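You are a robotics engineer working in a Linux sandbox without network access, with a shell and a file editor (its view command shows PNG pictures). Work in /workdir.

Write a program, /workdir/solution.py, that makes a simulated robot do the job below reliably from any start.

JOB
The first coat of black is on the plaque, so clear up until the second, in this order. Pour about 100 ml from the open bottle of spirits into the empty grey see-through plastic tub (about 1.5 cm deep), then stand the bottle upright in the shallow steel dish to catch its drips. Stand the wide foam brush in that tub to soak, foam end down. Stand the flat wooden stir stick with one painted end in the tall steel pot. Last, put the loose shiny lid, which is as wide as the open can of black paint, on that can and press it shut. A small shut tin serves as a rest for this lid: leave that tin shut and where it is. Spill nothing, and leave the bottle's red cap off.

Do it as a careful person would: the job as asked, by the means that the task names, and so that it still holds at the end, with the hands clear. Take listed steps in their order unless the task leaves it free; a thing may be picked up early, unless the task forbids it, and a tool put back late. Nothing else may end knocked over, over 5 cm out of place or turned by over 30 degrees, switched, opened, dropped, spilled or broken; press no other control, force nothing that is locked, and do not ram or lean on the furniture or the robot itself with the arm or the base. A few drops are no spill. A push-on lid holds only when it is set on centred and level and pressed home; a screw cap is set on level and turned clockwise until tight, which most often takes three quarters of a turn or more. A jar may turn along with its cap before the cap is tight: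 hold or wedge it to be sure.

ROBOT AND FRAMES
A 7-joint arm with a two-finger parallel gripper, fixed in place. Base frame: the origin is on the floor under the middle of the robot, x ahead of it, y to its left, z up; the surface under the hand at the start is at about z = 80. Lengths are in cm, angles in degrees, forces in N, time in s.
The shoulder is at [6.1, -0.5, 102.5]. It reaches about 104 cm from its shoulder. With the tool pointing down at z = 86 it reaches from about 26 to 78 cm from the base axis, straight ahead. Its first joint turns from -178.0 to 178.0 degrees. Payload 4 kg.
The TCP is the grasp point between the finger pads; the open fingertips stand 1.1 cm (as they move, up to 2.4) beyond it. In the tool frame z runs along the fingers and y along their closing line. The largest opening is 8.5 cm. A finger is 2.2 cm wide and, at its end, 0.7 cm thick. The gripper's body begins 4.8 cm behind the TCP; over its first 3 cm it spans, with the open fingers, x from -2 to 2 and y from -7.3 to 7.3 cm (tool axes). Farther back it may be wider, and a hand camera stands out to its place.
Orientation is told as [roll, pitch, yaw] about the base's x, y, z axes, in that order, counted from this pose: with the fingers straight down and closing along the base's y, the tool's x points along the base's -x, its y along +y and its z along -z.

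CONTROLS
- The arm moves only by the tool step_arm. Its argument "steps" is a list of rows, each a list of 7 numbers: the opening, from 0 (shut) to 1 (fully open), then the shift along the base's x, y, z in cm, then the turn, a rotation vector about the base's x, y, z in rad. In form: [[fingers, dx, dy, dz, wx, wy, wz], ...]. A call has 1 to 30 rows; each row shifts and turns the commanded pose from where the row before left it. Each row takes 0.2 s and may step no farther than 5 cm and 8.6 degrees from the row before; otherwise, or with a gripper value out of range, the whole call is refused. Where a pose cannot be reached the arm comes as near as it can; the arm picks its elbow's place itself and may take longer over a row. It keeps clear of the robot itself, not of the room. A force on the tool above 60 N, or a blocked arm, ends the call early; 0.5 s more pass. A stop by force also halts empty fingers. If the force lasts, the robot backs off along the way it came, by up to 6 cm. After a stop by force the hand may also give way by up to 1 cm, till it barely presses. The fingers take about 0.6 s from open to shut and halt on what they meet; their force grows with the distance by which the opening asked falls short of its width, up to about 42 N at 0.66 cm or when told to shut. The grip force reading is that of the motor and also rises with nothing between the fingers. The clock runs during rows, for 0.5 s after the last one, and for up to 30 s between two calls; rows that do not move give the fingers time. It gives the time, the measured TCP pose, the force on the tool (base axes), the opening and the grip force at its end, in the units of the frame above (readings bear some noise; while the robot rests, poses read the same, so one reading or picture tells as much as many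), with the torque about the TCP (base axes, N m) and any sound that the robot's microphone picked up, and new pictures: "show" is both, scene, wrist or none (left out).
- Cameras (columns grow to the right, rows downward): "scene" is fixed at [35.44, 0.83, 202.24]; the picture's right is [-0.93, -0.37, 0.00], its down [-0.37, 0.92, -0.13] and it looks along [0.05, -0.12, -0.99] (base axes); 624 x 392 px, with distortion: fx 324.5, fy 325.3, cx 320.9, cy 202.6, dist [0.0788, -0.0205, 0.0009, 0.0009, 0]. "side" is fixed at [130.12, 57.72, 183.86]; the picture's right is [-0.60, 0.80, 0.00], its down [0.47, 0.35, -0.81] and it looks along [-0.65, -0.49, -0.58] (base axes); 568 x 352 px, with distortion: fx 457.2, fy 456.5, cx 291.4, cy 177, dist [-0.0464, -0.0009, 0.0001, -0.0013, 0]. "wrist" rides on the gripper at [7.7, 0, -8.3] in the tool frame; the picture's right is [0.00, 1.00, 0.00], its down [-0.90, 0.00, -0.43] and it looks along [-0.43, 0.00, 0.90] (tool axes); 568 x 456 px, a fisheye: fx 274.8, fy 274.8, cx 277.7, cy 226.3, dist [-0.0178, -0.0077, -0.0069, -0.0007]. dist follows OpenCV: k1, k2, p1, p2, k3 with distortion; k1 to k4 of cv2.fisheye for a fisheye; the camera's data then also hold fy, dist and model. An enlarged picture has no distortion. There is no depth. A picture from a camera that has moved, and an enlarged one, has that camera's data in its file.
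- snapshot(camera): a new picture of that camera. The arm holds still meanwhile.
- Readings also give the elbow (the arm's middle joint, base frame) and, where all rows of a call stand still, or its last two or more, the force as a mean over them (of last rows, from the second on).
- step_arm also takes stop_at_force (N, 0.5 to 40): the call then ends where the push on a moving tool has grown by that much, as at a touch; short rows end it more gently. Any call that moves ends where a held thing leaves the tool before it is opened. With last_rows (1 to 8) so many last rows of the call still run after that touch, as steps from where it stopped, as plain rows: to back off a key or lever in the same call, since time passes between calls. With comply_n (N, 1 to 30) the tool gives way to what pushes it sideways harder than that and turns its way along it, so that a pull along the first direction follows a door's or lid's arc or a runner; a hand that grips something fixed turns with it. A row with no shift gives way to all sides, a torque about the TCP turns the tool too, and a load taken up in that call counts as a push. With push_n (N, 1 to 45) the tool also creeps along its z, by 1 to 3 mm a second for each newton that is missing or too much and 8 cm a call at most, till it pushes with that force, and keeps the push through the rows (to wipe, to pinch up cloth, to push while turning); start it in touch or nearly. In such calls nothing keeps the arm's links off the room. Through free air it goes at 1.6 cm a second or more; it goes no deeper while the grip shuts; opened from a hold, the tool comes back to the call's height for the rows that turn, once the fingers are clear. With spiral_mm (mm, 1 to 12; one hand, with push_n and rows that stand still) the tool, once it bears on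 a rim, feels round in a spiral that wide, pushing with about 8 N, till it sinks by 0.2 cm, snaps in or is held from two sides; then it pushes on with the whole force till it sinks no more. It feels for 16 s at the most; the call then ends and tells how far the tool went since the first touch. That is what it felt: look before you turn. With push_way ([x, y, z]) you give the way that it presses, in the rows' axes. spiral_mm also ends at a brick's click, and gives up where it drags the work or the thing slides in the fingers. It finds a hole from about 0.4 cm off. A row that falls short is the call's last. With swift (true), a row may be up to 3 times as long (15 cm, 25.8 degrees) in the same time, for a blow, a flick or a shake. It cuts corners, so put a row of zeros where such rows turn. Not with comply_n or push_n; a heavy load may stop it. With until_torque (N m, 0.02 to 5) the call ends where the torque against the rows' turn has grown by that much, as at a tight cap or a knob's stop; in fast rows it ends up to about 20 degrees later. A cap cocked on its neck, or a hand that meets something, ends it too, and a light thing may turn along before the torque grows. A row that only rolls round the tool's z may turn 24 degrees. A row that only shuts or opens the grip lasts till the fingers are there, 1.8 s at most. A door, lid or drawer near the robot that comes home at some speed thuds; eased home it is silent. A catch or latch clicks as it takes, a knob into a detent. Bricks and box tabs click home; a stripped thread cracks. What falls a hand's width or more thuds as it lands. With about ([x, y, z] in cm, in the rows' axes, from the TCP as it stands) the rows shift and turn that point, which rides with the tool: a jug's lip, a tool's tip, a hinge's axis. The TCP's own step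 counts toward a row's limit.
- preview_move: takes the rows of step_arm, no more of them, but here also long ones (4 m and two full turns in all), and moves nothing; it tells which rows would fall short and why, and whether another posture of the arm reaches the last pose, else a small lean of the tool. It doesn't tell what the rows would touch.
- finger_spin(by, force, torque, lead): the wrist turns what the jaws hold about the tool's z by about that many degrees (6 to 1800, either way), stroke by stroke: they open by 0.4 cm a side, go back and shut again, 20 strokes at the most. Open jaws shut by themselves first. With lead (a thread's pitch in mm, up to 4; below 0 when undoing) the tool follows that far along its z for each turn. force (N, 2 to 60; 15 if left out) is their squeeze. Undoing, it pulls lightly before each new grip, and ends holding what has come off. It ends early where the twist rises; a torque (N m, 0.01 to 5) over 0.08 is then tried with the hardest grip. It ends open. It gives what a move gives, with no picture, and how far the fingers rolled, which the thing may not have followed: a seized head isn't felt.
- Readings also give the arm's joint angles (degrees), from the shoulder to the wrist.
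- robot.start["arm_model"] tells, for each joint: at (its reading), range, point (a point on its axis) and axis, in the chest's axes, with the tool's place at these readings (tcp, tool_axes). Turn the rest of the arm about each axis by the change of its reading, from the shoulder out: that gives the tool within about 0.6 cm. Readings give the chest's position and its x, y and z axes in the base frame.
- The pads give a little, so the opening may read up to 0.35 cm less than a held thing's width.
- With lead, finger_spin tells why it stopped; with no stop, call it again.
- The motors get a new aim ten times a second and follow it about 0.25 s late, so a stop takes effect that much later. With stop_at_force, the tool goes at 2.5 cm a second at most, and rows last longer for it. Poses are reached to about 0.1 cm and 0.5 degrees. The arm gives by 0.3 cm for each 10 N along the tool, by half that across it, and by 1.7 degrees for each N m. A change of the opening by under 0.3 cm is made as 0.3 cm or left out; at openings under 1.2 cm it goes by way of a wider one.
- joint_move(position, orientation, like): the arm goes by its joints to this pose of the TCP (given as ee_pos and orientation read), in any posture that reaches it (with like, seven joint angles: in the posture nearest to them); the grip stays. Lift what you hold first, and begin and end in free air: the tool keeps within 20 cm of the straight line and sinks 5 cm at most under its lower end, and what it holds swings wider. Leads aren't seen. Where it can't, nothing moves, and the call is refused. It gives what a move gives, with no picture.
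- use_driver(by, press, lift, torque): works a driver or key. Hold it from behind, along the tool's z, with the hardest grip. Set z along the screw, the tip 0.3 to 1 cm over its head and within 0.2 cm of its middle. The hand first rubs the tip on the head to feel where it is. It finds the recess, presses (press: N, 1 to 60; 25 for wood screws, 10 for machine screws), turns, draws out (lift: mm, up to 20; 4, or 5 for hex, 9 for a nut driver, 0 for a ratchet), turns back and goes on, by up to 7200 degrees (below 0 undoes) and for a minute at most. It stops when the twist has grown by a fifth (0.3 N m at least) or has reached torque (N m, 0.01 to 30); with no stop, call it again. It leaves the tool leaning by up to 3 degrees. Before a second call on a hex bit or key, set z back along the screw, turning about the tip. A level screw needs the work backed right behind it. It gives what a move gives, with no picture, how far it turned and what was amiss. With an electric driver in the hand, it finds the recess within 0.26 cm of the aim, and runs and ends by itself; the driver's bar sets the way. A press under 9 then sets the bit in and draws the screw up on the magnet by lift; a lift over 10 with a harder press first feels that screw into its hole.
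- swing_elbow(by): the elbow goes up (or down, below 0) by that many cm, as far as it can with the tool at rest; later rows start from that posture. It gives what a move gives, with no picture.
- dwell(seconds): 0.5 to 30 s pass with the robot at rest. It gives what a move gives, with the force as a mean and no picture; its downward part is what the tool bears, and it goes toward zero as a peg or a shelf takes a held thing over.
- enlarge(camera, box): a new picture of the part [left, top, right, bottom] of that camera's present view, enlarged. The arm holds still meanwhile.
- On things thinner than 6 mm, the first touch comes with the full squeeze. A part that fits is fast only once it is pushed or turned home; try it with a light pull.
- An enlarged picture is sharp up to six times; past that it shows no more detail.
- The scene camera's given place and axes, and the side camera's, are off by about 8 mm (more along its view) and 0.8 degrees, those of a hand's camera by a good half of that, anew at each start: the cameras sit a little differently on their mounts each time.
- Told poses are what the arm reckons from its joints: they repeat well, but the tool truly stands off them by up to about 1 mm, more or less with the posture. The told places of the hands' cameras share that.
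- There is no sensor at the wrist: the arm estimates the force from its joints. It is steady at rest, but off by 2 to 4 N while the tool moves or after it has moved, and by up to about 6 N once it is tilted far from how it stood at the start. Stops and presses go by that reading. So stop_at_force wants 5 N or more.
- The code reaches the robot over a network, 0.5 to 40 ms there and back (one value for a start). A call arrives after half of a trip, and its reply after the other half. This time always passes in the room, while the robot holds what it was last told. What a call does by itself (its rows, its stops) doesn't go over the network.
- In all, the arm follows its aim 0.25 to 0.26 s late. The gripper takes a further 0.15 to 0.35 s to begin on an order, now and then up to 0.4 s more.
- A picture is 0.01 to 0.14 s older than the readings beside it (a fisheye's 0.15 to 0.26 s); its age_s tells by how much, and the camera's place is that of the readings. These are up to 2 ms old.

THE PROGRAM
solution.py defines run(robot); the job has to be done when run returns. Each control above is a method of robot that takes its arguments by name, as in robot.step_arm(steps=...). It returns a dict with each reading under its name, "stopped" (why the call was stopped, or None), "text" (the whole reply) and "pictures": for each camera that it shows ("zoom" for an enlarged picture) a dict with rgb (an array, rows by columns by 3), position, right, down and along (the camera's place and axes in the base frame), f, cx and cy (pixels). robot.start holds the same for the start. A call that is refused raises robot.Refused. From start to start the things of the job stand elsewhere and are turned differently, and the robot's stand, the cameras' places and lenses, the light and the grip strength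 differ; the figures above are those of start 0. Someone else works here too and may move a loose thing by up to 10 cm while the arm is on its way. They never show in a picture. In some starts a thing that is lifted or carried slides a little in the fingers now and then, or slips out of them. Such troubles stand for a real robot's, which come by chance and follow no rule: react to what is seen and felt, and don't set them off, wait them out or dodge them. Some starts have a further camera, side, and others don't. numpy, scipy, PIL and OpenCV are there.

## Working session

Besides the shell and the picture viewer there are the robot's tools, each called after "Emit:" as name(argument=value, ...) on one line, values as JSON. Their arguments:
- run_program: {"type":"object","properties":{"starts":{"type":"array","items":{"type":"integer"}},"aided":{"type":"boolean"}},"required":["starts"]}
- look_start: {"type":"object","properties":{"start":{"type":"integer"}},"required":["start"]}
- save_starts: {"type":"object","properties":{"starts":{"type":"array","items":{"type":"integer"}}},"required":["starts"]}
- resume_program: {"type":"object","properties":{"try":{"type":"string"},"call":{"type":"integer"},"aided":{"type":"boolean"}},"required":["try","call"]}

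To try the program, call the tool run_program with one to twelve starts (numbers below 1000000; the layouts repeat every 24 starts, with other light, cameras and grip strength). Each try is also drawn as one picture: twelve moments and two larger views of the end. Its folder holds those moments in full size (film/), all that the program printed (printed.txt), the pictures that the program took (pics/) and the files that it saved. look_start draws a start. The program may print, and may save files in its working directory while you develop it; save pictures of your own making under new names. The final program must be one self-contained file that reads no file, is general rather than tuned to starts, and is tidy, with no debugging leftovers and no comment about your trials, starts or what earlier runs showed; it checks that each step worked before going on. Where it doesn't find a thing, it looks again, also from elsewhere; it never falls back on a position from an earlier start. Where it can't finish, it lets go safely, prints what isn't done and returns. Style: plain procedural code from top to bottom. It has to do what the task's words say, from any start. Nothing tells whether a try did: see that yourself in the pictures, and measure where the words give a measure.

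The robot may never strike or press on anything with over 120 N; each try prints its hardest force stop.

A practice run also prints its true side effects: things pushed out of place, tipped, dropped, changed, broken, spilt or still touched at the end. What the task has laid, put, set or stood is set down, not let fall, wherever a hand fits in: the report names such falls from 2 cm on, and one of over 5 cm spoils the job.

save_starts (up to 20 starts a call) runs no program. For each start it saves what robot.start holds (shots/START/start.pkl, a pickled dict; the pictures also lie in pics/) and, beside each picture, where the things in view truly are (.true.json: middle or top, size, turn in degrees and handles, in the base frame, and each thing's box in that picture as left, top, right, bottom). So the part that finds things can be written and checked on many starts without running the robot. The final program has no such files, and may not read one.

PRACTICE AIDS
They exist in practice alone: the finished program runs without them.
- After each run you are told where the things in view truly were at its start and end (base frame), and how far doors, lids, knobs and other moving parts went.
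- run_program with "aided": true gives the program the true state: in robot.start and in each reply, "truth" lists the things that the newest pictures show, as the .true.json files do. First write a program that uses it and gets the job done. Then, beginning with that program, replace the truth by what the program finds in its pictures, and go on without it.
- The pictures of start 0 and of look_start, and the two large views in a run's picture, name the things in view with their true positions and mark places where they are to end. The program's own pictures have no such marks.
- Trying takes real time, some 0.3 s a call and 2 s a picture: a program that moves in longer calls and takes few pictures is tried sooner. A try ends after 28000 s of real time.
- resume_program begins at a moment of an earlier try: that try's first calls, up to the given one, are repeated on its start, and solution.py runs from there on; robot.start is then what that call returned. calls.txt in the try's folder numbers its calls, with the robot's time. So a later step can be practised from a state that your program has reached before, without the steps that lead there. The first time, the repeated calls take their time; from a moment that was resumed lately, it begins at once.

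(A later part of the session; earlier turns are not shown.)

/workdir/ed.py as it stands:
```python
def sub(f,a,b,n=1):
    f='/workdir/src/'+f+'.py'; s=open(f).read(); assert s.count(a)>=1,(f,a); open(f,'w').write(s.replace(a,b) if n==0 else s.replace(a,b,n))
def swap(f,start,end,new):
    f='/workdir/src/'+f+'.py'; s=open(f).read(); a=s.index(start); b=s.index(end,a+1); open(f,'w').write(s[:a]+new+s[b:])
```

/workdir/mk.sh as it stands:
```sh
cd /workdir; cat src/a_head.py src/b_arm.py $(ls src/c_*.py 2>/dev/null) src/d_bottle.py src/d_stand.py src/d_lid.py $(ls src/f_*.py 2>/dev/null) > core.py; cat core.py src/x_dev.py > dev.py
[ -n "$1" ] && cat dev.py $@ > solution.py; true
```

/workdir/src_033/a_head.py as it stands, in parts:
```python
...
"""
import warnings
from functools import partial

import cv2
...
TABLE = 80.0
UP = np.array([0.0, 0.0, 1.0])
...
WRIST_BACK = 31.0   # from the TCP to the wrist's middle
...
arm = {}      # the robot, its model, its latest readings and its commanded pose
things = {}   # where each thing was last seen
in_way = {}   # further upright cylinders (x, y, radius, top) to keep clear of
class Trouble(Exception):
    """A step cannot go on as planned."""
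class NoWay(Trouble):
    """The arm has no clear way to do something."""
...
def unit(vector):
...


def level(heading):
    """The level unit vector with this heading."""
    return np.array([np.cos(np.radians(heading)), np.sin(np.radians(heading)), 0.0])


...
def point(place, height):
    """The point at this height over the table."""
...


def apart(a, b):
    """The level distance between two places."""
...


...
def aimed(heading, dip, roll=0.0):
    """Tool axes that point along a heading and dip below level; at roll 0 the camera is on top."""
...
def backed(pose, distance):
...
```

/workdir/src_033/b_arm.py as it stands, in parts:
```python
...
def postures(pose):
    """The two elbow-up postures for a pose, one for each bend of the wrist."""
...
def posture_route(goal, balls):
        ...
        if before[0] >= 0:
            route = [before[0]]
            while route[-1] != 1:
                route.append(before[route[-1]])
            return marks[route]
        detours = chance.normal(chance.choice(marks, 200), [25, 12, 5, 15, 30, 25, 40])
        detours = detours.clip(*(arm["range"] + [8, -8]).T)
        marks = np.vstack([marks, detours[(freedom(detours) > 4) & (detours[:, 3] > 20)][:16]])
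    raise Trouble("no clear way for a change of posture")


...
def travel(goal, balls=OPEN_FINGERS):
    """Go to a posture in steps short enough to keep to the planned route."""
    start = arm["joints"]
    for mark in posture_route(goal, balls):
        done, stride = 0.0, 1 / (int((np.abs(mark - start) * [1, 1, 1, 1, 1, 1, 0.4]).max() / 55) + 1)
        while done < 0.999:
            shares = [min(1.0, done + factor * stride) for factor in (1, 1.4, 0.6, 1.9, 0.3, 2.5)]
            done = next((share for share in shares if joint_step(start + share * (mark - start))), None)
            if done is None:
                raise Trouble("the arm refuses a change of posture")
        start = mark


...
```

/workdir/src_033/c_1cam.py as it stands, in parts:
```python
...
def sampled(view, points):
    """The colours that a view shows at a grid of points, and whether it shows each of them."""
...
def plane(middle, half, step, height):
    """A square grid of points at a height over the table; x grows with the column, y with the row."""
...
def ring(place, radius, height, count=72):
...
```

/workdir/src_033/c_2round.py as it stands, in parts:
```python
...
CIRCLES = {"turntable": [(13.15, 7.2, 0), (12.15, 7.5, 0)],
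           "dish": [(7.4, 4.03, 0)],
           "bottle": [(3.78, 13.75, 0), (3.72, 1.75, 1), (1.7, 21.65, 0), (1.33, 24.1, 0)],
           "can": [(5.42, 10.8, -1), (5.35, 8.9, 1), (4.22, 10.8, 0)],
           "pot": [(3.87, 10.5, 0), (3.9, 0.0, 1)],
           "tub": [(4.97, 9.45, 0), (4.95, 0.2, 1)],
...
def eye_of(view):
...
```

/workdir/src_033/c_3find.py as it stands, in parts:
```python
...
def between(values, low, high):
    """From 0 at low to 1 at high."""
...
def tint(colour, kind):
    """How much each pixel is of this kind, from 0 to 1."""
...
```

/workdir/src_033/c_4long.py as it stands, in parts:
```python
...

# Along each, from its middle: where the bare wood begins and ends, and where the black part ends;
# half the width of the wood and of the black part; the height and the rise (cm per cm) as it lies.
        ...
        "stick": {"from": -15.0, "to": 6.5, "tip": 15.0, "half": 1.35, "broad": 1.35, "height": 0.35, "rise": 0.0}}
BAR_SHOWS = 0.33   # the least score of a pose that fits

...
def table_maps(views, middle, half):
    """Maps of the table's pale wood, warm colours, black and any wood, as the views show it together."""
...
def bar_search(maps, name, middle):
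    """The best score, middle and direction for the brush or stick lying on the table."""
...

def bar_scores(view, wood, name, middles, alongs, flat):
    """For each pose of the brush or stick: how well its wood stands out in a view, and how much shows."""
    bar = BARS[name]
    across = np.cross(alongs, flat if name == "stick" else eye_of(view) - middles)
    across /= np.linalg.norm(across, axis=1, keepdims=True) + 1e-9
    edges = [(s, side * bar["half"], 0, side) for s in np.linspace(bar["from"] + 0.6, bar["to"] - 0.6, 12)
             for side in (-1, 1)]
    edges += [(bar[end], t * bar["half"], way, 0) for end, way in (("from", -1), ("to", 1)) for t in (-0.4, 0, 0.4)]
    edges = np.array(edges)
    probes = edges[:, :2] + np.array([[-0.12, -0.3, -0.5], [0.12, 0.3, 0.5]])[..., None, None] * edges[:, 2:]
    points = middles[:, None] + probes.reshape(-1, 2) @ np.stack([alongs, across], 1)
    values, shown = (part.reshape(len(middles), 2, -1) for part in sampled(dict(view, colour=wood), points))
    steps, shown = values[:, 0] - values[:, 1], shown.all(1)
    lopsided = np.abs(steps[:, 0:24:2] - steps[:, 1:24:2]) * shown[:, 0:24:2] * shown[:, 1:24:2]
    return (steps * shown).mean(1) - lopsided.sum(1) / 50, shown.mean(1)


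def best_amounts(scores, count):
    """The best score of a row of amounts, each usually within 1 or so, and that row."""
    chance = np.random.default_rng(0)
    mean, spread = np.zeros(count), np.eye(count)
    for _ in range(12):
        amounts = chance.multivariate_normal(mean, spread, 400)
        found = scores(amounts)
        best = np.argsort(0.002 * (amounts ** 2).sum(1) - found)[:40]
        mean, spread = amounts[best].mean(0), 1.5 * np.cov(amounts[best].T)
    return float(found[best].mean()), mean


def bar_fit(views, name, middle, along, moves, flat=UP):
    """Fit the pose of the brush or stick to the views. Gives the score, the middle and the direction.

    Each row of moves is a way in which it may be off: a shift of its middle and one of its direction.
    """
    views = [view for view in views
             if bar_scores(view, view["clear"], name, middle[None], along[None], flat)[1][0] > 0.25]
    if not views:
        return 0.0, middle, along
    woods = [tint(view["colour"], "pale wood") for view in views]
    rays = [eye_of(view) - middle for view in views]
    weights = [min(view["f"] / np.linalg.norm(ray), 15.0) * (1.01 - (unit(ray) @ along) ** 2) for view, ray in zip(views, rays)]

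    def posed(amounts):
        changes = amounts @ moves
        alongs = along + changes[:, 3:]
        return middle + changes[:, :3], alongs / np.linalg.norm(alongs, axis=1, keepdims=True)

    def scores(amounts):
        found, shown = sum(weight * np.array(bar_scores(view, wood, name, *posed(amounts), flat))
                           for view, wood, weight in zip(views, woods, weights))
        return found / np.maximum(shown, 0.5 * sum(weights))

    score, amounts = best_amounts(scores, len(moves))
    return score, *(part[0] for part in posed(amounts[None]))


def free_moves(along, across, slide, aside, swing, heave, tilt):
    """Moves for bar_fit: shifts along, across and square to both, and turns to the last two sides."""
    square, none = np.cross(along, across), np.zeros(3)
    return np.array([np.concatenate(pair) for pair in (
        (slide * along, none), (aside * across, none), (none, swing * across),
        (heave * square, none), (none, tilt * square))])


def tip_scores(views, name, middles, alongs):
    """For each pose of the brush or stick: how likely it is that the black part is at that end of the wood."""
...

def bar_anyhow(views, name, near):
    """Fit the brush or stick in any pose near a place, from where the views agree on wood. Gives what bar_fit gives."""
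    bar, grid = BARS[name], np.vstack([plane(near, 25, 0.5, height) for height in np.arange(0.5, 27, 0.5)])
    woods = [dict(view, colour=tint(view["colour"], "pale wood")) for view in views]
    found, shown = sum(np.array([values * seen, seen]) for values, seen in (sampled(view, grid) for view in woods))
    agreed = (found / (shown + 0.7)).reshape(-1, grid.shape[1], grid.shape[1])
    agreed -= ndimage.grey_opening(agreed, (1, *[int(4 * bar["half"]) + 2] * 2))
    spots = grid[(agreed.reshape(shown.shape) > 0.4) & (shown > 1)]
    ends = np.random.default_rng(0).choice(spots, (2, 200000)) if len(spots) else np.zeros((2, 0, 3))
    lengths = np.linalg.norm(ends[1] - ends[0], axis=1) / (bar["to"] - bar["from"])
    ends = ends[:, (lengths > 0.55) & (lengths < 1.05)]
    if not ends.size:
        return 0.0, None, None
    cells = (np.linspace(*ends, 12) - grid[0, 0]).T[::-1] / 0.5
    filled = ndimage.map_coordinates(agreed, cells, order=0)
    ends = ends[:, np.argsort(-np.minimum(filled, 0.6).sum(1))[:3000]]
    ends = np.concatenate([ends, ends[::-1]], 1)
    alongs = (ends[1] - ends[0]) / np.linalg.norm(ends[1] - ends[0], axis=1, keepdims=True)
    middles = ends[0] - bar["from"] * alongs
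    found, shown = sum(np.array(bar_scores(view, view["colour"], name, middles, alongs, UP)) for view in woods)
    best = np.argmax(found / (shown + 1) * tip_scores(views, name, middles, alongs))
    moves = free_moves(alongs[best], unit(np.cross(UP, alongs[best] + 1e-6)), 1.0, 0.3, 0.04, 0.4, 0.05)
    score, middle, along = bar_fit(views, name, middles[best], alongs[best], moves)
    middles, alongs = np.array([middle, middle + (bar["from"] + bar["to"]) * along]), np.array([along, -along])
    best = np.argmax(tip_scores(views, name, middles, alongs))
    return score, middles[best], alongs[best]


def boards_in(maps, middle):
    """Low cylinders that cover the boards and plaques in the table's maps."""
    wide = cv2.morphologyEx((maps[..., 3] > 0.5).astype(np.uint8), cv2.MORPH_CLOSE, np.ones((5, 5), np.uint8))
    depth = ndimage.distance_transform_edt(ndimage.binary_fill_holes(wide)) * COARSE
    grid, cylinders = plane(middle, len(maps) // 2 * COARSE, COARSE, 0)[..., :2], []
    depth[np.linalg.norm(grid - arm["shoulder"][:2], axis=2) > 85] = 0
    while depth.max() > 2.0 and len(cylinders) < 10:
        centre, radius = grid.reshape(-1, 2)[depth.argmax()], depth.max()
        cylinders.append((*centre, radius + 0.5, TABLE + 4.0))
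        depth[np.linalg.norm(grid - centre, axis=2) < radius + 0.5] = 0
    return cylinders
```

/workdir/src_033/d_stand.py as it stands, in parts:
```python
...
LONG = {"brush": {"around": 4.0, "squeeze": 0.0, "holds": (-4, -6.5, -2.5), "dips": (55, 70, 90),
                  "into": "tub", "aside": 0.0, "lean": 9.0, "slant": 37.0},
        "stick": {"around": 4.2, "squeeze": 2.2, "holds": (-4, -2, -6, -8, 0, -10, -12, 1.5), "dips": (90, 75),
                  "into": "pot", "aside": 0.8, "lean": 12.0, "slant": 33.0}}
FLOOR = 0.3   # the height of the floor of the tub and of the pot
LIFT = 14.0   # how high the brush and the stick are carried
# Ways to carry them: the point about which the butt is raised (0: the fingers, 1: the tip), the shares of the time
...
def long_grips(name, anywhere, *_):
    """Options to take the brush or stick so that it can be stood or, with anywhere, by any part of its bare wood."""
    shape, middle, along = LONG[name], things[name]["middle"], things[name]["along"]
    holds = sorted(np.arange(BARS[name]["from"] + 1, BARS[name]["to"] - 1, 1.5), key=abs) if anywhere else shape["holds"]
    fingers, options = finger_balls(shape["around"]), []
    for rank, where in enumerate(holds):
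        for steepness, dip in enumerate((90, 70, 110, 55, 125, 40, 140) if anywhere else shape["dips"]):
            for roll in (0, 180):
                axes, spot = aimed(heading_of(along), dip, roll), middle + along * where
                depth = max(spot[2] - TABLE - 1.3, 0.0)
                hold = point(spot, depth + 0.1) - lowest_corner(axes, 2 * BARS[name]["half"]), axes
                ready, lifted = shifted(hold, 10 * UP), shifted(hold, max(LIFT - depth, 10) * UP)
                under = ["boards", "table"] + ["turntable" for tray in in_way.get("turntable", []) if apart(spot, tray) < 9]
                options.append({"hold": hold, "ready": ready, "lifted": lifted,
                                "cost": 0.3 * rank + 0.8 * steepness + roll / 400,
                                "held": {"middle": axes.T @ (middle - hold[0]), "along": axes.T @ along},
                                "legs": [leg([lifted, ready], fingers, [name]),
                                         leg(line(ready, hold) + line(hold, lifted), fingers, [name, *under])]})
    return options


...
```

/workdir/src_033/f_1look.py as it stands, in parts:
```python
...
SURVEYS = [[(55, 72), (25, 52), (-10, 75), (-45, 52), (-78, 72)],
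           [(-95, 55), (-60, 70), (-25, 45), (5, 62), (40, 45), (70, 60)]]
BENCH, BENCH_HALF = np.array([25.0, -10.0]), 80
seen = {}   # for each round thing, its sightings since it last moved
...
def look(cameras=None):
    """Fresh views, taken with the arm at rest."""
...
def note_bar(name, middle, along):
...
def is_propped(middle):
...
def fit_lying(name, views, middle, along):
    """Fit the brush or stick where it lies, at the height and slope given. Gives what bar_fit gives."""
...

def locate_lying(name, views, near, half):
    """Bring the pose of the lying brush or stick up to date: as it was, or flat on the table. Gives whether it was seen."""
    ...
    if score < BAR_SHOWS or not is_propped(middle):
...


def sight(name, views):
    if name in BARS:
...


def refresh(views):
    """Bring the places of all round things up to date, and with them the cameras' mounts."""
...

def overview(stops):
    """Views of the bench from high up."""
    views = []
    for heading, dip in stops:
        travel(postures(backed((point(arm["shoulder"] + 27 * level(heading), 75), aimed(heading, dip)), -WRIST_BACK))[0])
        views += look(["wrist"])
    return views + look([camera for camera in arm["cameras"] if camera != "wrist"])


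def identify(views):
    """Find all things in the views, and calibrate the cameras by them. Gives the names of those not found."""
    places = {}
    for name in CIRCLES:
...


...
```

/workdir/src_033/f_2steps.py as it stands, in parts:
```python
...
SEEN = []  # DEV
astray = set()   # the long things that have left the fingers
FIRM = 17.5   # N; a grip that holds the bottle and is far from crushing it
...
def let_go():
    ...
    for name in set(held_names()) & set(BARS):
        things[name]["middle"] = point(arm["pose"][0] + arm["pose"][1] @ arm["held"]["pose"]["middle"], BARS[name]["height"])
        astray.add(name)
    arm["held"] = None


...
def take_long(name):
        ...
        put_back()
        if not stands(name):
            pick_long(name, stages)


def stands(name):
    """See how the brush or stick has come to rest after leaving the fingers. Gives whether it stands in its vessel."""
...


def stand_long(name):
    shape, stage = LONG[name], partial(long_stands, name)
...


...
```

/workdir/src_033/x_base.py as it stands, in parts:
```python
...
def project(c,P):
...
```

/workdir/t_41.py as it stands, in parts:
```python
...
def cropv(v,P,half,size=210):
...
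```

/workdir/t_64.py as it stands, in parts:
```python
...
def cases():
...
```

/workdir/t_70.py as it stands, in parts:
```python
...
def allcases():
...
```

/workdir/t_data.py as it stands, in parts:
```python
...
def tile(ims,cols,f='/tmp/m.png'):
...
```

```bash
cd /workdir && cat > /tmp/p.py <<'EOF'
from ed import *
swap('c_4long','# Along each, from its middle','BAR_SHOWS','''# Along each, from its middle: where the bare wood begins and ends, and where the black part ends; half the
# width and half the thickness of the wood; half the width of the black part; height and rise (cm per cm) as it lies.
BARS = {"brush": {"from": -9.2, "to": 5.3, "tip": 11.8, "half": 0.55, "thin": 0.55, "broad": 3.7,
                  "height": 0.8, "rise": 0.03},
        "stick": {"from": -15.0, "to": 6.5, "tip": 15.0, "half": 1.35, "thin": 0.22, "broad": 1.35,
                  "height": 0.35, "rise": 0.0}}
FLOOR = 0.3        # the height of the floor of the tub and of the pot
''')
sub('d_stand','FLOOR = 0.3   # the height of the floor of the tub and of the pot\n','')
swap('c_4long','def bar_scores','def best_amounts','''def bar_scores(view, wood, name, middles, alongs, flats):
    """For each pose of the brush or stick: how well its wood stands out in a view, and how much shows."""
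    bar = BARS[name]
    across, wide = (units(np.cross(alongs, way)) for way in (eye_of(view) - middles, flats))
    halves = np.sqrt(bar["thin"] ** 2 + (bar["half"] ** 2 - bar["thin"] ** 2) * (across * wide).sum(1) ** 2)
    edges = [(s, side, 0, side) for s in np.linspace(bar["from"] + 0.6, bar["to"] - 0.6, 12) for side in (-1, 1)]
    edges += [(bar[end], share, way, 0) for end, way in (("from", -1), ("to", 1)) for share in (-0.4, 0, 0.4)]
    lengths, shares, endways, sideways = np.tile(np.transpose(edges), 6)
    outwards = np.repeat([-0.12, -0.3, -0.5, 0.12, 0.3, 0.5], len(edges))
    widths = np.outer(halves, shares) + np.maximum(outwards, -halves[:, None]) * sideways
    points = (middles[:, None] + (lengths + outwards * endways)[:, None] * alongs[:, None]
              + widths[..., None] * across[:, None])
    values, shown = (part.reshape(len(middles), 2, -1) for part in sampled(dict(view, colour=wood), points))
    steps, shown = values[:, 0] - values[:, 1], shown.all(1)
    lopsided = np.abs(steps[:, 0:24:2] - steps[:, 1:24:2]) * shown[:, 0:24:2] * shown[:, 1:24:2]
    return np.array([(steps * shown).mean(1) - lopsided.sum(1) / 50, shown.mean(1)]) * between(halves, 0, 0.55)


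def twisted(alongs, flat, angles):
    """The normals of a bar's flat side, turned about its length by these angles (rad)."""
    return np.cos(angles)[:, None] * flat + np.sin(angles)[:, None] * units(np.cross(alongs, flat))


''')
swap('c_4long','def bar_fit','def free_moves','''def bar_fit(views, name, middle, along, moves, flat=UP, twist=0.0):
    """Fit the pose of the brush or stick to the views. Gives the score, the middle and the direction.

    Each row of moves is a way in which it may be off: a shift of its middle and one of its direction.
    Its flat side may be turned by about the twist (rad).
    """
    views = [view for view in views if bar_scores(view, view["clear"], name, middle[None], along[None], flat)[1] > 0.2]
    if not views:
        return 0.0, middle, along
    woods = [tint(view["colour"], "pale wood") for view in views]
    rays = [eye_of(view) - middle for view in views]
    weights = [min(view["f"] / np.linalg.norm(ray), 15.0) * (1.01 - (unit(ray) @ along) ** 2)
               for view, ray in zip(views, rays)]

    def posed(amounts):
        changes = amounts[:, :-1] @ moves
        alongs = units(along + changes[:, 3:])
        return middle + changes[:, :3], alongs, twisted(alongs, flat, twist * amounts[:, -1])

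    def scores(amounts):
        found, shown = sum(weight * bar_scores(view, wood, name, *posed(amounts))
                           for view, wood, weight in zip(views, woods, weights))
        return found / np.maximum(shown, 0.5 * sum(weights))

    score, amounts = best_amounts(scores, len(moves) + 1)
    return score, *(part[0] for part in posed(amounts[None])[:2])


''')
swap('c_4long','def bar_anyhow','def boards_in','''def best_of_guesses(views, name, middles, alongs, count):
    """Fit the brush or stick from the best few of many poses that differ. Gives what bar_fit gives."""
    flats = twisted(alongs, UP, np.random.default_rng(0).uniform(-1.6, 1.6, len(alongs)))
    found, shown = sum(bar_scores(view, tint(view["colour"], "pale wood"), name, middles, alongs, flats) for view in views)
    scores, fits = found / (shown + 1) * tip_scores(views, name, middles, alongs), []
    for _ in range(count):
        best = scores.argmax()
        moves = free_moves(alongs[best], unit(np.cross(UP, alongs[best] + 1e-6)), 1.0, 0.3, 0.04, 0.4, 0.05)
        fits.append(bar_fit(views, name, middles[best], alongs[best], moves, flats[best], 0.5))
        scores[(np.linalg.norm(middles - middles[best], axis=1) < 5) & (alongs @ alongs[best] > 0.95)] = -1
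    return max(fits, key=lambda fit: fit[0])


def bar_in_vessel(views, name, vessel):
    """Fit the brush or stick as it would lean in a vessel. Gives what bar_fit gives."""
    radius, height, _ = CIRCLES[vessel][0]
    floor, rim, reaches = np.random.default_rng(0).random((3, 6000))
    tips = point(things[vessel], FLOOR) + ring((0, 0), radius - 0.6, -TABLE)[(72 * floor).astype(int)] * reaches[:, None] ** 0.5
    rims = ring(things[vessel], radius - 0.6, height, 180)[(180 * rim).astype(int)]
    alongs = units(tips - rims)
    return best_of_guesses(views, name, tips - BARS[name]["tip"] * alongs, alongs, 2)


def bar_anyhow(views, name, near):
    """Fit the brush or stick in any pose near a place, from where the views agree on wood. Gives what bar_fit gives."""
    bar, grid = BARS[name], np.vstack([plane(near, 25, 0.5, height) for height in np.arange(0.5, 27, 0.5)])
    woods = [dict(view, colour=tint(view["colour"], "pale wood")) for view in views]
    found, shown = sum(np.array([values * seen, seen]) for values, seen in (sampled(view, grid) for view in woods))
    agreed = (found / (shown + 0.7)).reshape(-1, grid.shape[1], grid.shape[1])
    agreed -= ndimage.grey_opening(agreed, (1, *[int(4 * bar["half"]) + 2] * 2))
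    spots = grid[(agreed.reshape(shown.shape) > 0.4) & (shown > 1)]
    ends = np.random.default_rng(0).choice(spots, (2, 200000)) if len(spots) else np.zeros((2, 0, 3))
    lengths = np.linalg.norm(ends[1] - ends[0], axis=1) / (bar["to"] - bar["from"])
    ends = ends[:, (lengths > 0.55) & (lengths < 1.05)]
    if not ends.size:
        return 0.0, None, None
    cells = (np.linspace(*ends, 12) - grid[0, 0]).T[::-1] / 0.5
    filled = ndimage.map_coordinates(agreed, cells, order=0)
    ends = ends[:, np.argsort(-np.minimum(filled, 0.6).sum(1))[:3000]]
    ends = np.concatenate([ends, ends[::-1]], 1)
    alongs = units(ends[1] - ends[0])
    score, middle, along = best_of_guesses(views, name, ends[0] - bar["from"] * alongs, alongs, 3)
    middles, alongs = np.array([middle, middle + (bar["from"] + bar["to"]) * along]), np.array([along, -along])
    best = np.argmax(tip_scores(views, name, middles, alongs))
    return score, middles[best], alongs[best]


''')
sub('a_head','def level(heading)','''def units(vectors):
    return vectors / (np.linalg.norm(vectors, axis=1, keepdims=True) + 1e-9)


def level(heading)''')
swap('f_1look','def locate_lying','def sight(','''def bar_flat(views, name, near, half):
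    """Fit the brush or stick as it would lie flat on the table, within half of a place. Gives what bar_fit gives."""
    found, middle, along = bar_search(table_maps(views, near, half), name, near)
    return fit_lying(name, views, middle, along) if found > 0.38 else (0.0, None, None)


def locate_lying(name, views, near, half):
    """Bring the pose of the lying brush or stick up to date: as it was, or flat on the table. Gives whether it was seen."""
    score, middle, along = fit_lying(name, views, **things[name]) if name in things else (0.0, None, None)
    if score < BAR_SHOWS or not is_propped(middle):
        flat = bar_flat(views, name, near, half)
        if flat[0] > 0.9 * score:
            score, middle, along = flat
    if score > BAR_SHOWS:
        note_bar(name, middle, along)
    return score > BAR_SHOWS


''')
EOF
python /tmp/p.py && sh mk.sh && cat > t_71.py <<'EOF'
from t_70 import *
if __name__=='__main__':
    cv2.setNumThreads(1); part=int(sys.argv[1])
    for i,(id,name,L,c,yaw,near) in enumerate(allcases()):
        if i%2!=part: continue
        out=f'{id} {name} z{c[2]-80:.0f} '; t0=time.time()
        for V in L:
            out+=f'|{len(V)}:'
            for s,m,a in (bar_in_vessel(V,name,LONG[name]['into']),bar_flat(V,name,near[:2],30),bar_anyhow(V,name,near)):
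                out+=' -' if m is None else f" {100*s:.0f}"+('x' if np.linalg.norm(m-c)>2 else '')
        print(out,f'{time.time()-t0:.0f}s',flush=True)
EOF
export OMP_NUM_THREADS=1 OPENBLAS_NUM_THREADS=1; python t_71.py 0 > /tmp/a0.txt 2>&1 & OMP_NUM_THREADS=1 OPENBLAS_NUM_THREADS=1 python t_71.py 1 > /tmp/a1.txt 2>&1; wait; sort /tmp/a0.txt /tmp/a1.txt
```

```text
032_start135 stick z7 |3: 6x - 44|3: 6x - 41|6: 6x - 42|11: 6x - 45 22s
032_start135 stick z9 |3: 4x - 58|6: 4x - 54|3: 23x - 50|6: 24x - 50|3: 24x - 51|6: 5x - 52 33s
033_start136 stick z13 |2: 35 - 9x|4: 37 - 37|9: 48 - 46 13s
033_start143 stick z13 |3: 66 - 76x|6: 83 - 82|11: 80 - 80 17s
033_start150 brush z1 |2: 10x - 65x|4: 5x - 57x|9: 4x - 60|2: 9x - 43x|4: 9x - 59x|7: 6x - 19x 23s
48.0 brush z1 |2: 14x 80 82|3: 19x 76 76|3: 7x 82 83|11: 4x 71 67 20s
48.1 brush z6 |2: 11x - 46|3: 17x - 41|3: 23x - 42|11: 2x - 48 20s
48.2 stick z13 |2: 58x - 33x|3: 45 - 44|3: 70 - 63|11: 64 - 67 17s
48.3 stick z13 |2: 71 - 70|3: 66 - 66|3: 76 - 76|11: 70 - 70 23s
51.0 brush z12 |2: 77 - 74x|3: 56 - 73|3: 70 - 75|11: 55 - 62 21s
51.1 brush z12 |2: 57x - 68x|3: 37x - 60|3: 63 - 68|11: 40 - 59 23s
52.0 brush z1 |2: 11x 78 79|3: 4x 76 77|3: 8x 81 83|11: 3x 74 67 23s
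52.1 stick z0 |2: 2x 83 84|3: 1x 79 81|3: 2x 85 85|11: 1x 79 79 18s
52.2 stick z0 |2: 9x 76 19x|3: 7x 73 76|3: 12x 86 87|11: 6x 80 80 24s
52.3 stick z13 |2: 58 - 42x|3: 63 - 71|3: 84 - 82|11: 76 - 76 21s
53.0 brush z1 |2: 11x - 78x|3: 9x 73 40x|3: 22x 79 41x|11: 3x 72 63 17s
53.1 stick z0 |2: 15x 83 40x|3: 13x 66 65|3: 10x 85 86|11: 6x 69 66 19s
53.2 stick z0 |2: 20x 68 38x|3: 24x 67x 68|3: 11x 80 82|11: 10x - 68 19s
53.3 stick z13 |2: 88 - 52x|3: 78 - 79|3: 91 - 90|11: 76 - 76 18s
54.0 brush z1 |2: 15x 74 74|3: 9x 71 73|3: 9x 71 71|11: 5x 64 57 18s
54.1 brush z1 |2: 49x - 36x|3: 7x 54 56|3: 7x 77 36x|11: 3x 57 52 17s
54.2 stick z0 |2: 1x 89 86x|3: 2x 84 85|3: 2x 90 90|11: 6x 80 81 20s
54.3 stick z0 |2: 15x 71 39x|3: 14x 66 69|3: 11x 78 78|11: 7x 66 68 19s
54.4 stick z13 |2: 77 - 78|3: 72 - 73|3: 78 - 78|11: 69 - 73 16s
55.0 brush z1 |2: 38x 75 78|3: 19x 75 76|3: 16x 75 75|11: 3x 71 70 19s
55.1 brush z1 |2: 20x - 55x|3: 13x 54 53x|3: 11x - 40x|11: 4x 57 44 18s
55.2 stick z0 |2: 11x 83 63x|3: 4x 76 80|3: 2x 85 85|11: 2x 75 76 18s
55.3 stick z13 |2: 79x - 75|3: 69 - 70|3: 75 - 73|11: 47 - 65 17s
56.0 brush z10 |2: 79x - 82|3: 60x - 81|3: 44x - 80|11: 26x - 72 19s
56.1 brush z10 |2: 67x - 69|3: 32x - 67|3: 65x - 74|11: 30x - 68 18s
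56.2 stick z0 |2: 15x 83 84|3: 14x 79 71|3: 13x 74 66|11: 8x 69 62 21s
56.3 stick z0 |2: 6x 70 51x|3: 2x 69 52|3: 5x 70 57x|11: 2x 71 54 19s
67.0 brush z1 |2: 9x 79 81|3: 8x 76 78|3: 6x 81 72|11: 5x 74 67 19s
67.1 stick z0 |2: 14x 87 88|3: 12x 83 79|3: 12x 88 89|11: 6x 81 78 22s
```

```bash
cd /workdir && cat > /tmp/v.py <<'EOF'
import sys; sys.path.insert(0,'/workdir')
from t_70 import *
from t_41 import cropv, tile
ims=[]
for id,name,L,c,yaw,near in allcases():
    if id in('033_start150','56.0','48.1','032_start135'):
        V=L[2] if id=='033_start150' else L[-1]
        V=sorted(V,key=lambda v:np.linalg.norm(project(v,c)-[v['cx'],v['cy']]))
        ims+=[cropv(v,c,20) for v in (V*3)[:6]]
tile(ims,6)
EOF
python /tmp/v.py; ls -la /tmp/m.png
```

```text
-rw-r--r-- 1 agent agent 2020265 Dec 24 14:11 /tmp/m.png
```

View /tmp/m.png

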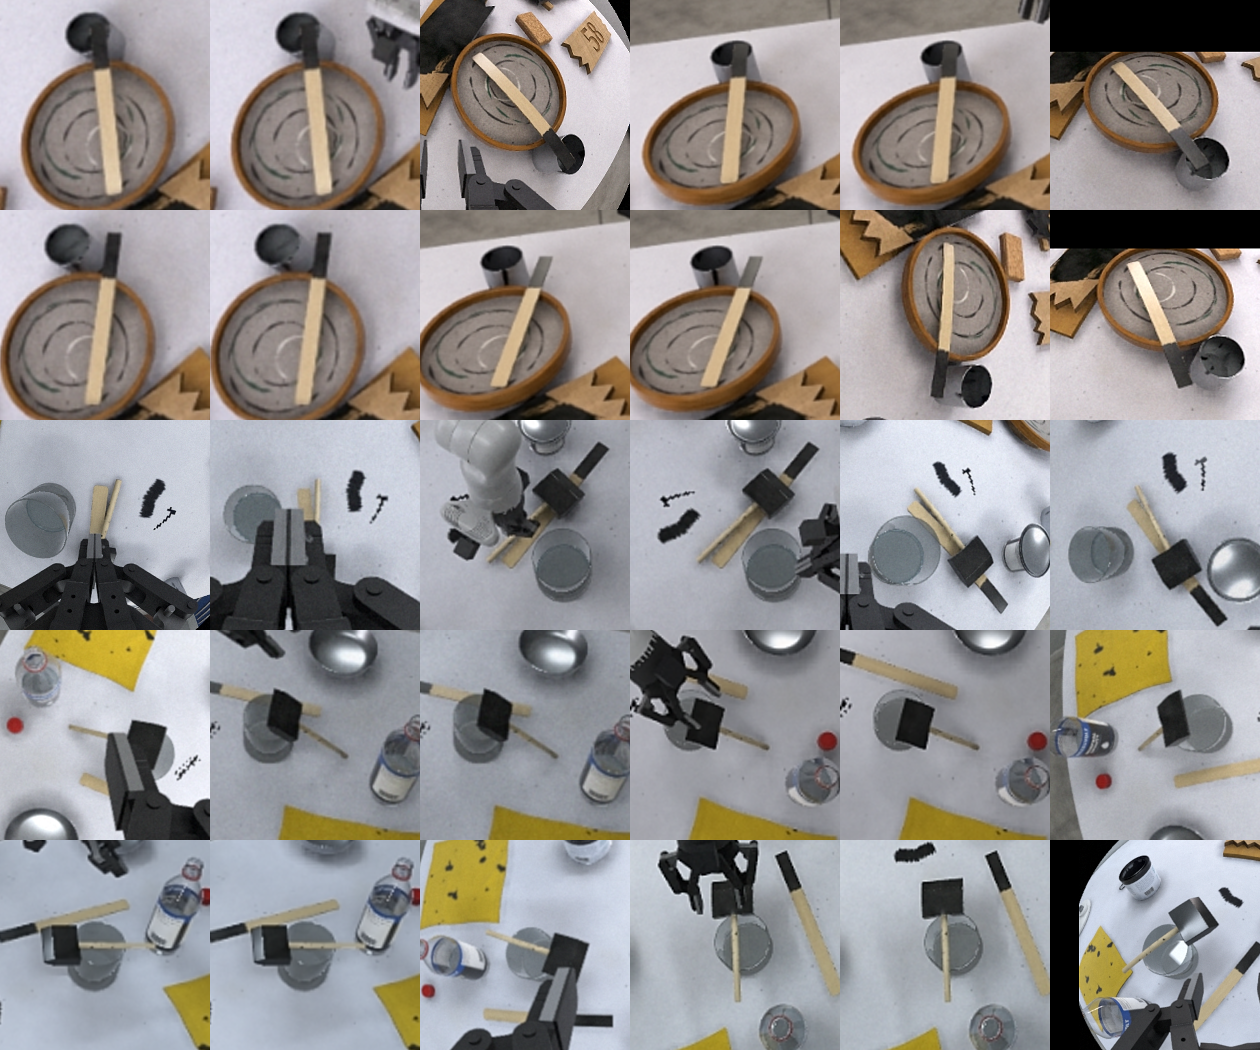

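```bash
cd /workdir && cat > /tmp/p.py <<'EOF'
from ed import *
swap('f_2steps','def stands(name)','def stand_long','''def is_stood(name, middle, along):
    vessel, tip = LONG[name]["into"], middle + BARS[name]["tip"] * along
    return apart(tip, things[vessel]) < CIRCLES[vessel][0][0] + 0.5 and tip[2] < TABLE + 5 and along[2] < -0.6


def stands(name, placed=False):
    """See how the brush or stick has come to rest after leaving the fingers. Gives whether it stands in its vessel.

    Where it was placed there, a look or two may settle that; else it takes views from all sides.
    """
    vessel, near, views = LONG[name]["into"], astray[name], []
    for more in (look, partial(peek, point(near, 10))):
        with suppress(NoWay):
            views += more()
        score, middle, along = bar_in_vessel(views, name, vessel)
        print("leans", name, round(score, 2), middle, along, things[vessel], len(views))  # DEV
        if placed and score > 0.45 and is_stood(name, middle, along):
            note_bar(name, middle, along)
            return True
    for stops in SURVEYS:
        views += overview(stops)
        refresh(views[-8:])
        fits = bar_in_vessel(views, name, vessel), bar_flat(views, name, BENCH, BENCH_HALF), bar_anyhow(views, name, near)
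        score, middle, along = fits[np.argmax(np.array([fit[0] for fit in fits]) * [1.0, 1.0, 0.88])]
        print("rests", name, round(score, 2), np.round([fit[0] for fit in fits], 2), middle, along, things[vessel], len(views))  # DEV
        if score > BAR_SHOWS:
            note_bar(name, middle, along)
            return is_stood(name, middle, along)
    raise Trouble(f"the {name} is not to be seen")


''')
sub('f_2steps','''    if not stands(name):
        raise Trouble(f"the {name} does not stand''','''    if not stands(name, placed=True):
        raise Trouble(f"the {name} does not stand''')
sub('f_2steps','astray = set()   # the long things that have left the fingers','astray = {}   # where the brush and the stick last left the fingers')
sub('f_2steps','''        things[name]["middle"] = point(arm["pose"][0] + arm["pose"][1] @ arm["held"]["pose"]["middle"], BARS[name]["height"])
        astray.add(name)
''','''        astray[name] = arm["pose"][0] + arm["pose"][1] @ arm["held"]["pose"]["middle"]
''')
sub('a_head','import warnings\n','import warnings\nfrom contextlib import suppress\n')
sub('d_stand','''under = ["boards", "table"] + ["turntable" for tray in in_way.get("turntable", []) if apart(spot, tray) < 9]''',
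'''under = ["boards", "table"] + ["stick"] * anywhere
                under += ["turntable" for tray in in_way.get("turntable", []) if apart(spot, tray) < 9]''')
swap('f_1look','def overview','def identify','''def overview(stops):
    """Views of the bench from those of the stops high up that the arm gets to."""
    views = []
    for heading, dip in stops:
        wrist = point(arm["shoulder"] + 27 * level(heading), 75), aimed(heading, dip)
        with suppress(NoWay):
            travel(postures(backed(wrist, -WRIST_BACK))[0])
        views += look(["wrist"])
    return views + look([camera for camera in arm["cameras"] if camera != "wrist"])


''')
sub('f_1look','"""Views of the bench from those of the stops high up that the arm gets to."""','"""Views of the bench from high up, or from as near to each stop as the arm gets."""')
sub('b_arm','raise Trouble("no clear way for a change of posture")','raise NoWay("no clear way for a change of posture")')
sub('b_arm','raise Trouble("the arm refuses a change of posture")','raise NoWay("the arm refuses a change of posture")')
EOF
python /tmp/p.py && sh mk.sh; grep -n REFUSED runs/033_start150/spy.txt | head -3 | cut -c1-500; cat > /tmp/v.py <<'EOF'
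import sys; sys.path.insert(0,'/workdir')
from t_64 import *
from t_41 import cropv, tile
ims=[]
for h in cases():
    if h['id'].startswith('135') :
        print(h['id'],h['name'],len(h['views']),h['held']['pose'],h['truth'])
        if h['name']=='brush': ims+=[cv2.resize(np.asarray(v['rgb'])[:,:,::-1],(400,320)) for v in h['views']]
tile(ims,3)
EOF
python /tmp/v.py; grep -v "^  pour\|^  hold" runs/033_start135/out.txt | cut -c1-220 | sed -n 12,45p
```

```text
187:REFUSED joint_move {'position': [20.376347456143137, 39.95243572151058, 128.19624497815244], 'like': [70.0, -3.5689291818248807, 0.0, 73.99359520913774, 0.003184519984377146, 79.57953437806032, 0.0029927494376886243], 'orientation': [0.006575568548340328, 29.999999482929812, -109.98683330885044]} it found no way there; nothing moved
188:REFUSED joint_move {'position': [20.376347456143137, 39.95243572151058, 128.19624497815244], 'like': [70.0, -3.5689291818248807, 0.0, 73.99359520913774, 0.003184519984377146, 79.57953437806032, 0.0029927494376886243], 'orientation': [0.006575568548340328, 29.999999482929812, -109.98683330885044]} it found no way there; nothing moved
190:REFUSED joint_move {'position': [20.376347456143137, 39.95243572151058, 128.19624497815244], 'like': [70.0, -3.5689291818248807, 0.0, 73.99359520913774, 0.003184519984377146, 79.57953437806032, 0.0029927494376886243], 'orientation': [0.006575568548340328, 29.999999482929812, -109.98683330885044]} it found no way there; nothing moved
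135.0 brush 1 {'middle': array([-3.98,  0.04,  1.29]), 'along': array([-1.  , -0.  , -0.04])} [array([-3.95, -0.07,  1.53]), array([-12.35,  -0.07,   1.63])]
135.1 brush 3 {'middle': array([-3.98,  0.04,  1.29]), 'along': array([-1.  , -0.  , -0.04])} [array([-3.82, -0.11,  1.68]), array([-12.26,  -0.04,   1.79])]
135.2 stick 1 {'middle': array([-1.98, -0.03,  2.02]), 'along': array([-1., -0., -0.])} [array([-1.79,  0.03,  2.1 ])]
135.0 brush 1 {'middle': array([-3.96,  0.02,  1.43]), 'along': array([-1.  , -0.  , -0.03])} [array([-2.59, -0.08,  5.73]), array([-7.15, -0.1 , 12.73])]
135.1 brush 3 {'middle': array([-3.96,  0.02,  1.43]), 'along': array([-1.  , -0.  , -0.03])} [array([-2.53, -0.04,  5.84]), array([-7.17, -0.12, 12.81])]
135.2 brush 1 {'middle': array([ 1.07, -0.02,  4.5 ]), 'along': array([ 0.41, -0.  ,  0.91])} [array([ 0.86, -0.11,  4.07]), array([ 3.94, -0.16, 11.8 ])]
135.3 brush 3 {'middle': array([ 1.07, -0.02,  4.5 ]), 'along': array([ 0.41, -0.  ,  0.91])} [array([0.84, 0.1 , 4.04]), array([ 3.92,  0.08, 11.81])]
135.4 stick 1 {'middle': array([ 2.88, -0.01,  2.86]), 'along': array([0.97, 0.  , 0.26])} [array([ 2.68, -0.08,  3.17])]
135.5 stick 3 {'middle': array([ 2.88, -0.01,  2.86]), 'along': array([0.97, 0.  , 0.26])} [array([2.69, 0.01, 3.24])]
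plan pour 2.1 idx 28 1.7s
confirm tub (1.3, 2, array([0.07, 0.05]))
plan look from nearby 2.8 idx 24 0.2s
peeked [ 66.4  -18.81  84.75]
poured 97 fill 284 line 1.7564950551985665
done pour the spirits into the tub 212.4
plan stand the bottle in the dish 0.6 idx 14 0.2s
confirm dish (1.4, 2, array([-0.02,  0.01]))
plan rise 0.2 idx 2 0.0s
bottle stands 1.6707498686665139 [ 0.37 -0.12]
done stand the bottle in the dish 232.6
plan take the brush 8.3 idx 5 11.2s
in hand brush 1 0.23 True [-3.96  0.02  1.43] [-1.   -0.   -0.03] [-3.35 -0.24  1.74] [-1.   -0.03  0.04] [array([-2.59, -0.08,  5.73]), array([-7.15, -0.1 , 12.73])]
plan stand the brush 5.3 idx 74 1.0s
plan stand the brush 1.6 idx 72 0.6s
in hand brush 3 0.1 False [-3.96  0.02  1.43] [-1.   -0.   -0.03] [-3.59  0.17  1.52] [-1.   -0.06 -0.04] [array([-2.53, -0.04,  5.84]), array([-7.17, -0.12, 12.81])]
lowered brush 0.34
plan rise 0.2 idx 2 0.0s
rests brush 0.53 [ 72.15 -14.6   89.05] [ 0.34  0.58 -0.73] [ 69.33 -19.88] 3
plan look from nearby 2.8 idx 102 0.1s
peeked [ 70.26 -18.38  90.  ]
rests brush 0.52 [ 72.13 -14.63  89.06] [ 0.34  0.58 -0.74] [ 69.33 -19.88] 6
rests brush 0.51 [ 72.38 -14.02  88.42] [ 0.33  0.6  -0.72] [ 69.33 -19.88] 13
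Trying to stand the brush in the tub: the brush does not stand in the tub.
rests brush 0.5 [ 71.94 -14.83  89.32] [ 0.32  0.6  -0.73] [ 69.33 -19.88] 3
plan look from nearby 2.8 idx 10 0.1s
peeked [ 72.38 -14.02  90.  ]
rests brush 0.51 [ 71.95 -14.73  89.21] [ 0.33  0.59 -0.74] [ 69.33 -19.88] 6
rests brush 0.51 [ 72.36 -14.01  88.45] [ 0.32  0.62 -0.72] [ 69.33 -19.88] 13
plan take the brush 12.7 idx 2 6.0s
in hand brush 1 0.86 False [ 1.07 -0.02  4.5 ] [ 0.41 -0.    0.91] [1.   0.02 4.  ] [0.44 0.   0.9 ] [array([ 0.86, -0.11,  4.07]), array([ 3.94, -0.16, 11.8 ])]
plan stand the brush 8.1 idx 374 0.4s
in hand brush 3 0.84 False [ 1.07 -0.02  4.5 ] [ 0.41 -0.    0.91] [0.89 0.03 4.72] [ 0.4  -0.    0.92] [array([0.84, 0.1 , 4.04]), array([ 3.92,  0.08, 11.81])]
lowered brush 0.5
```

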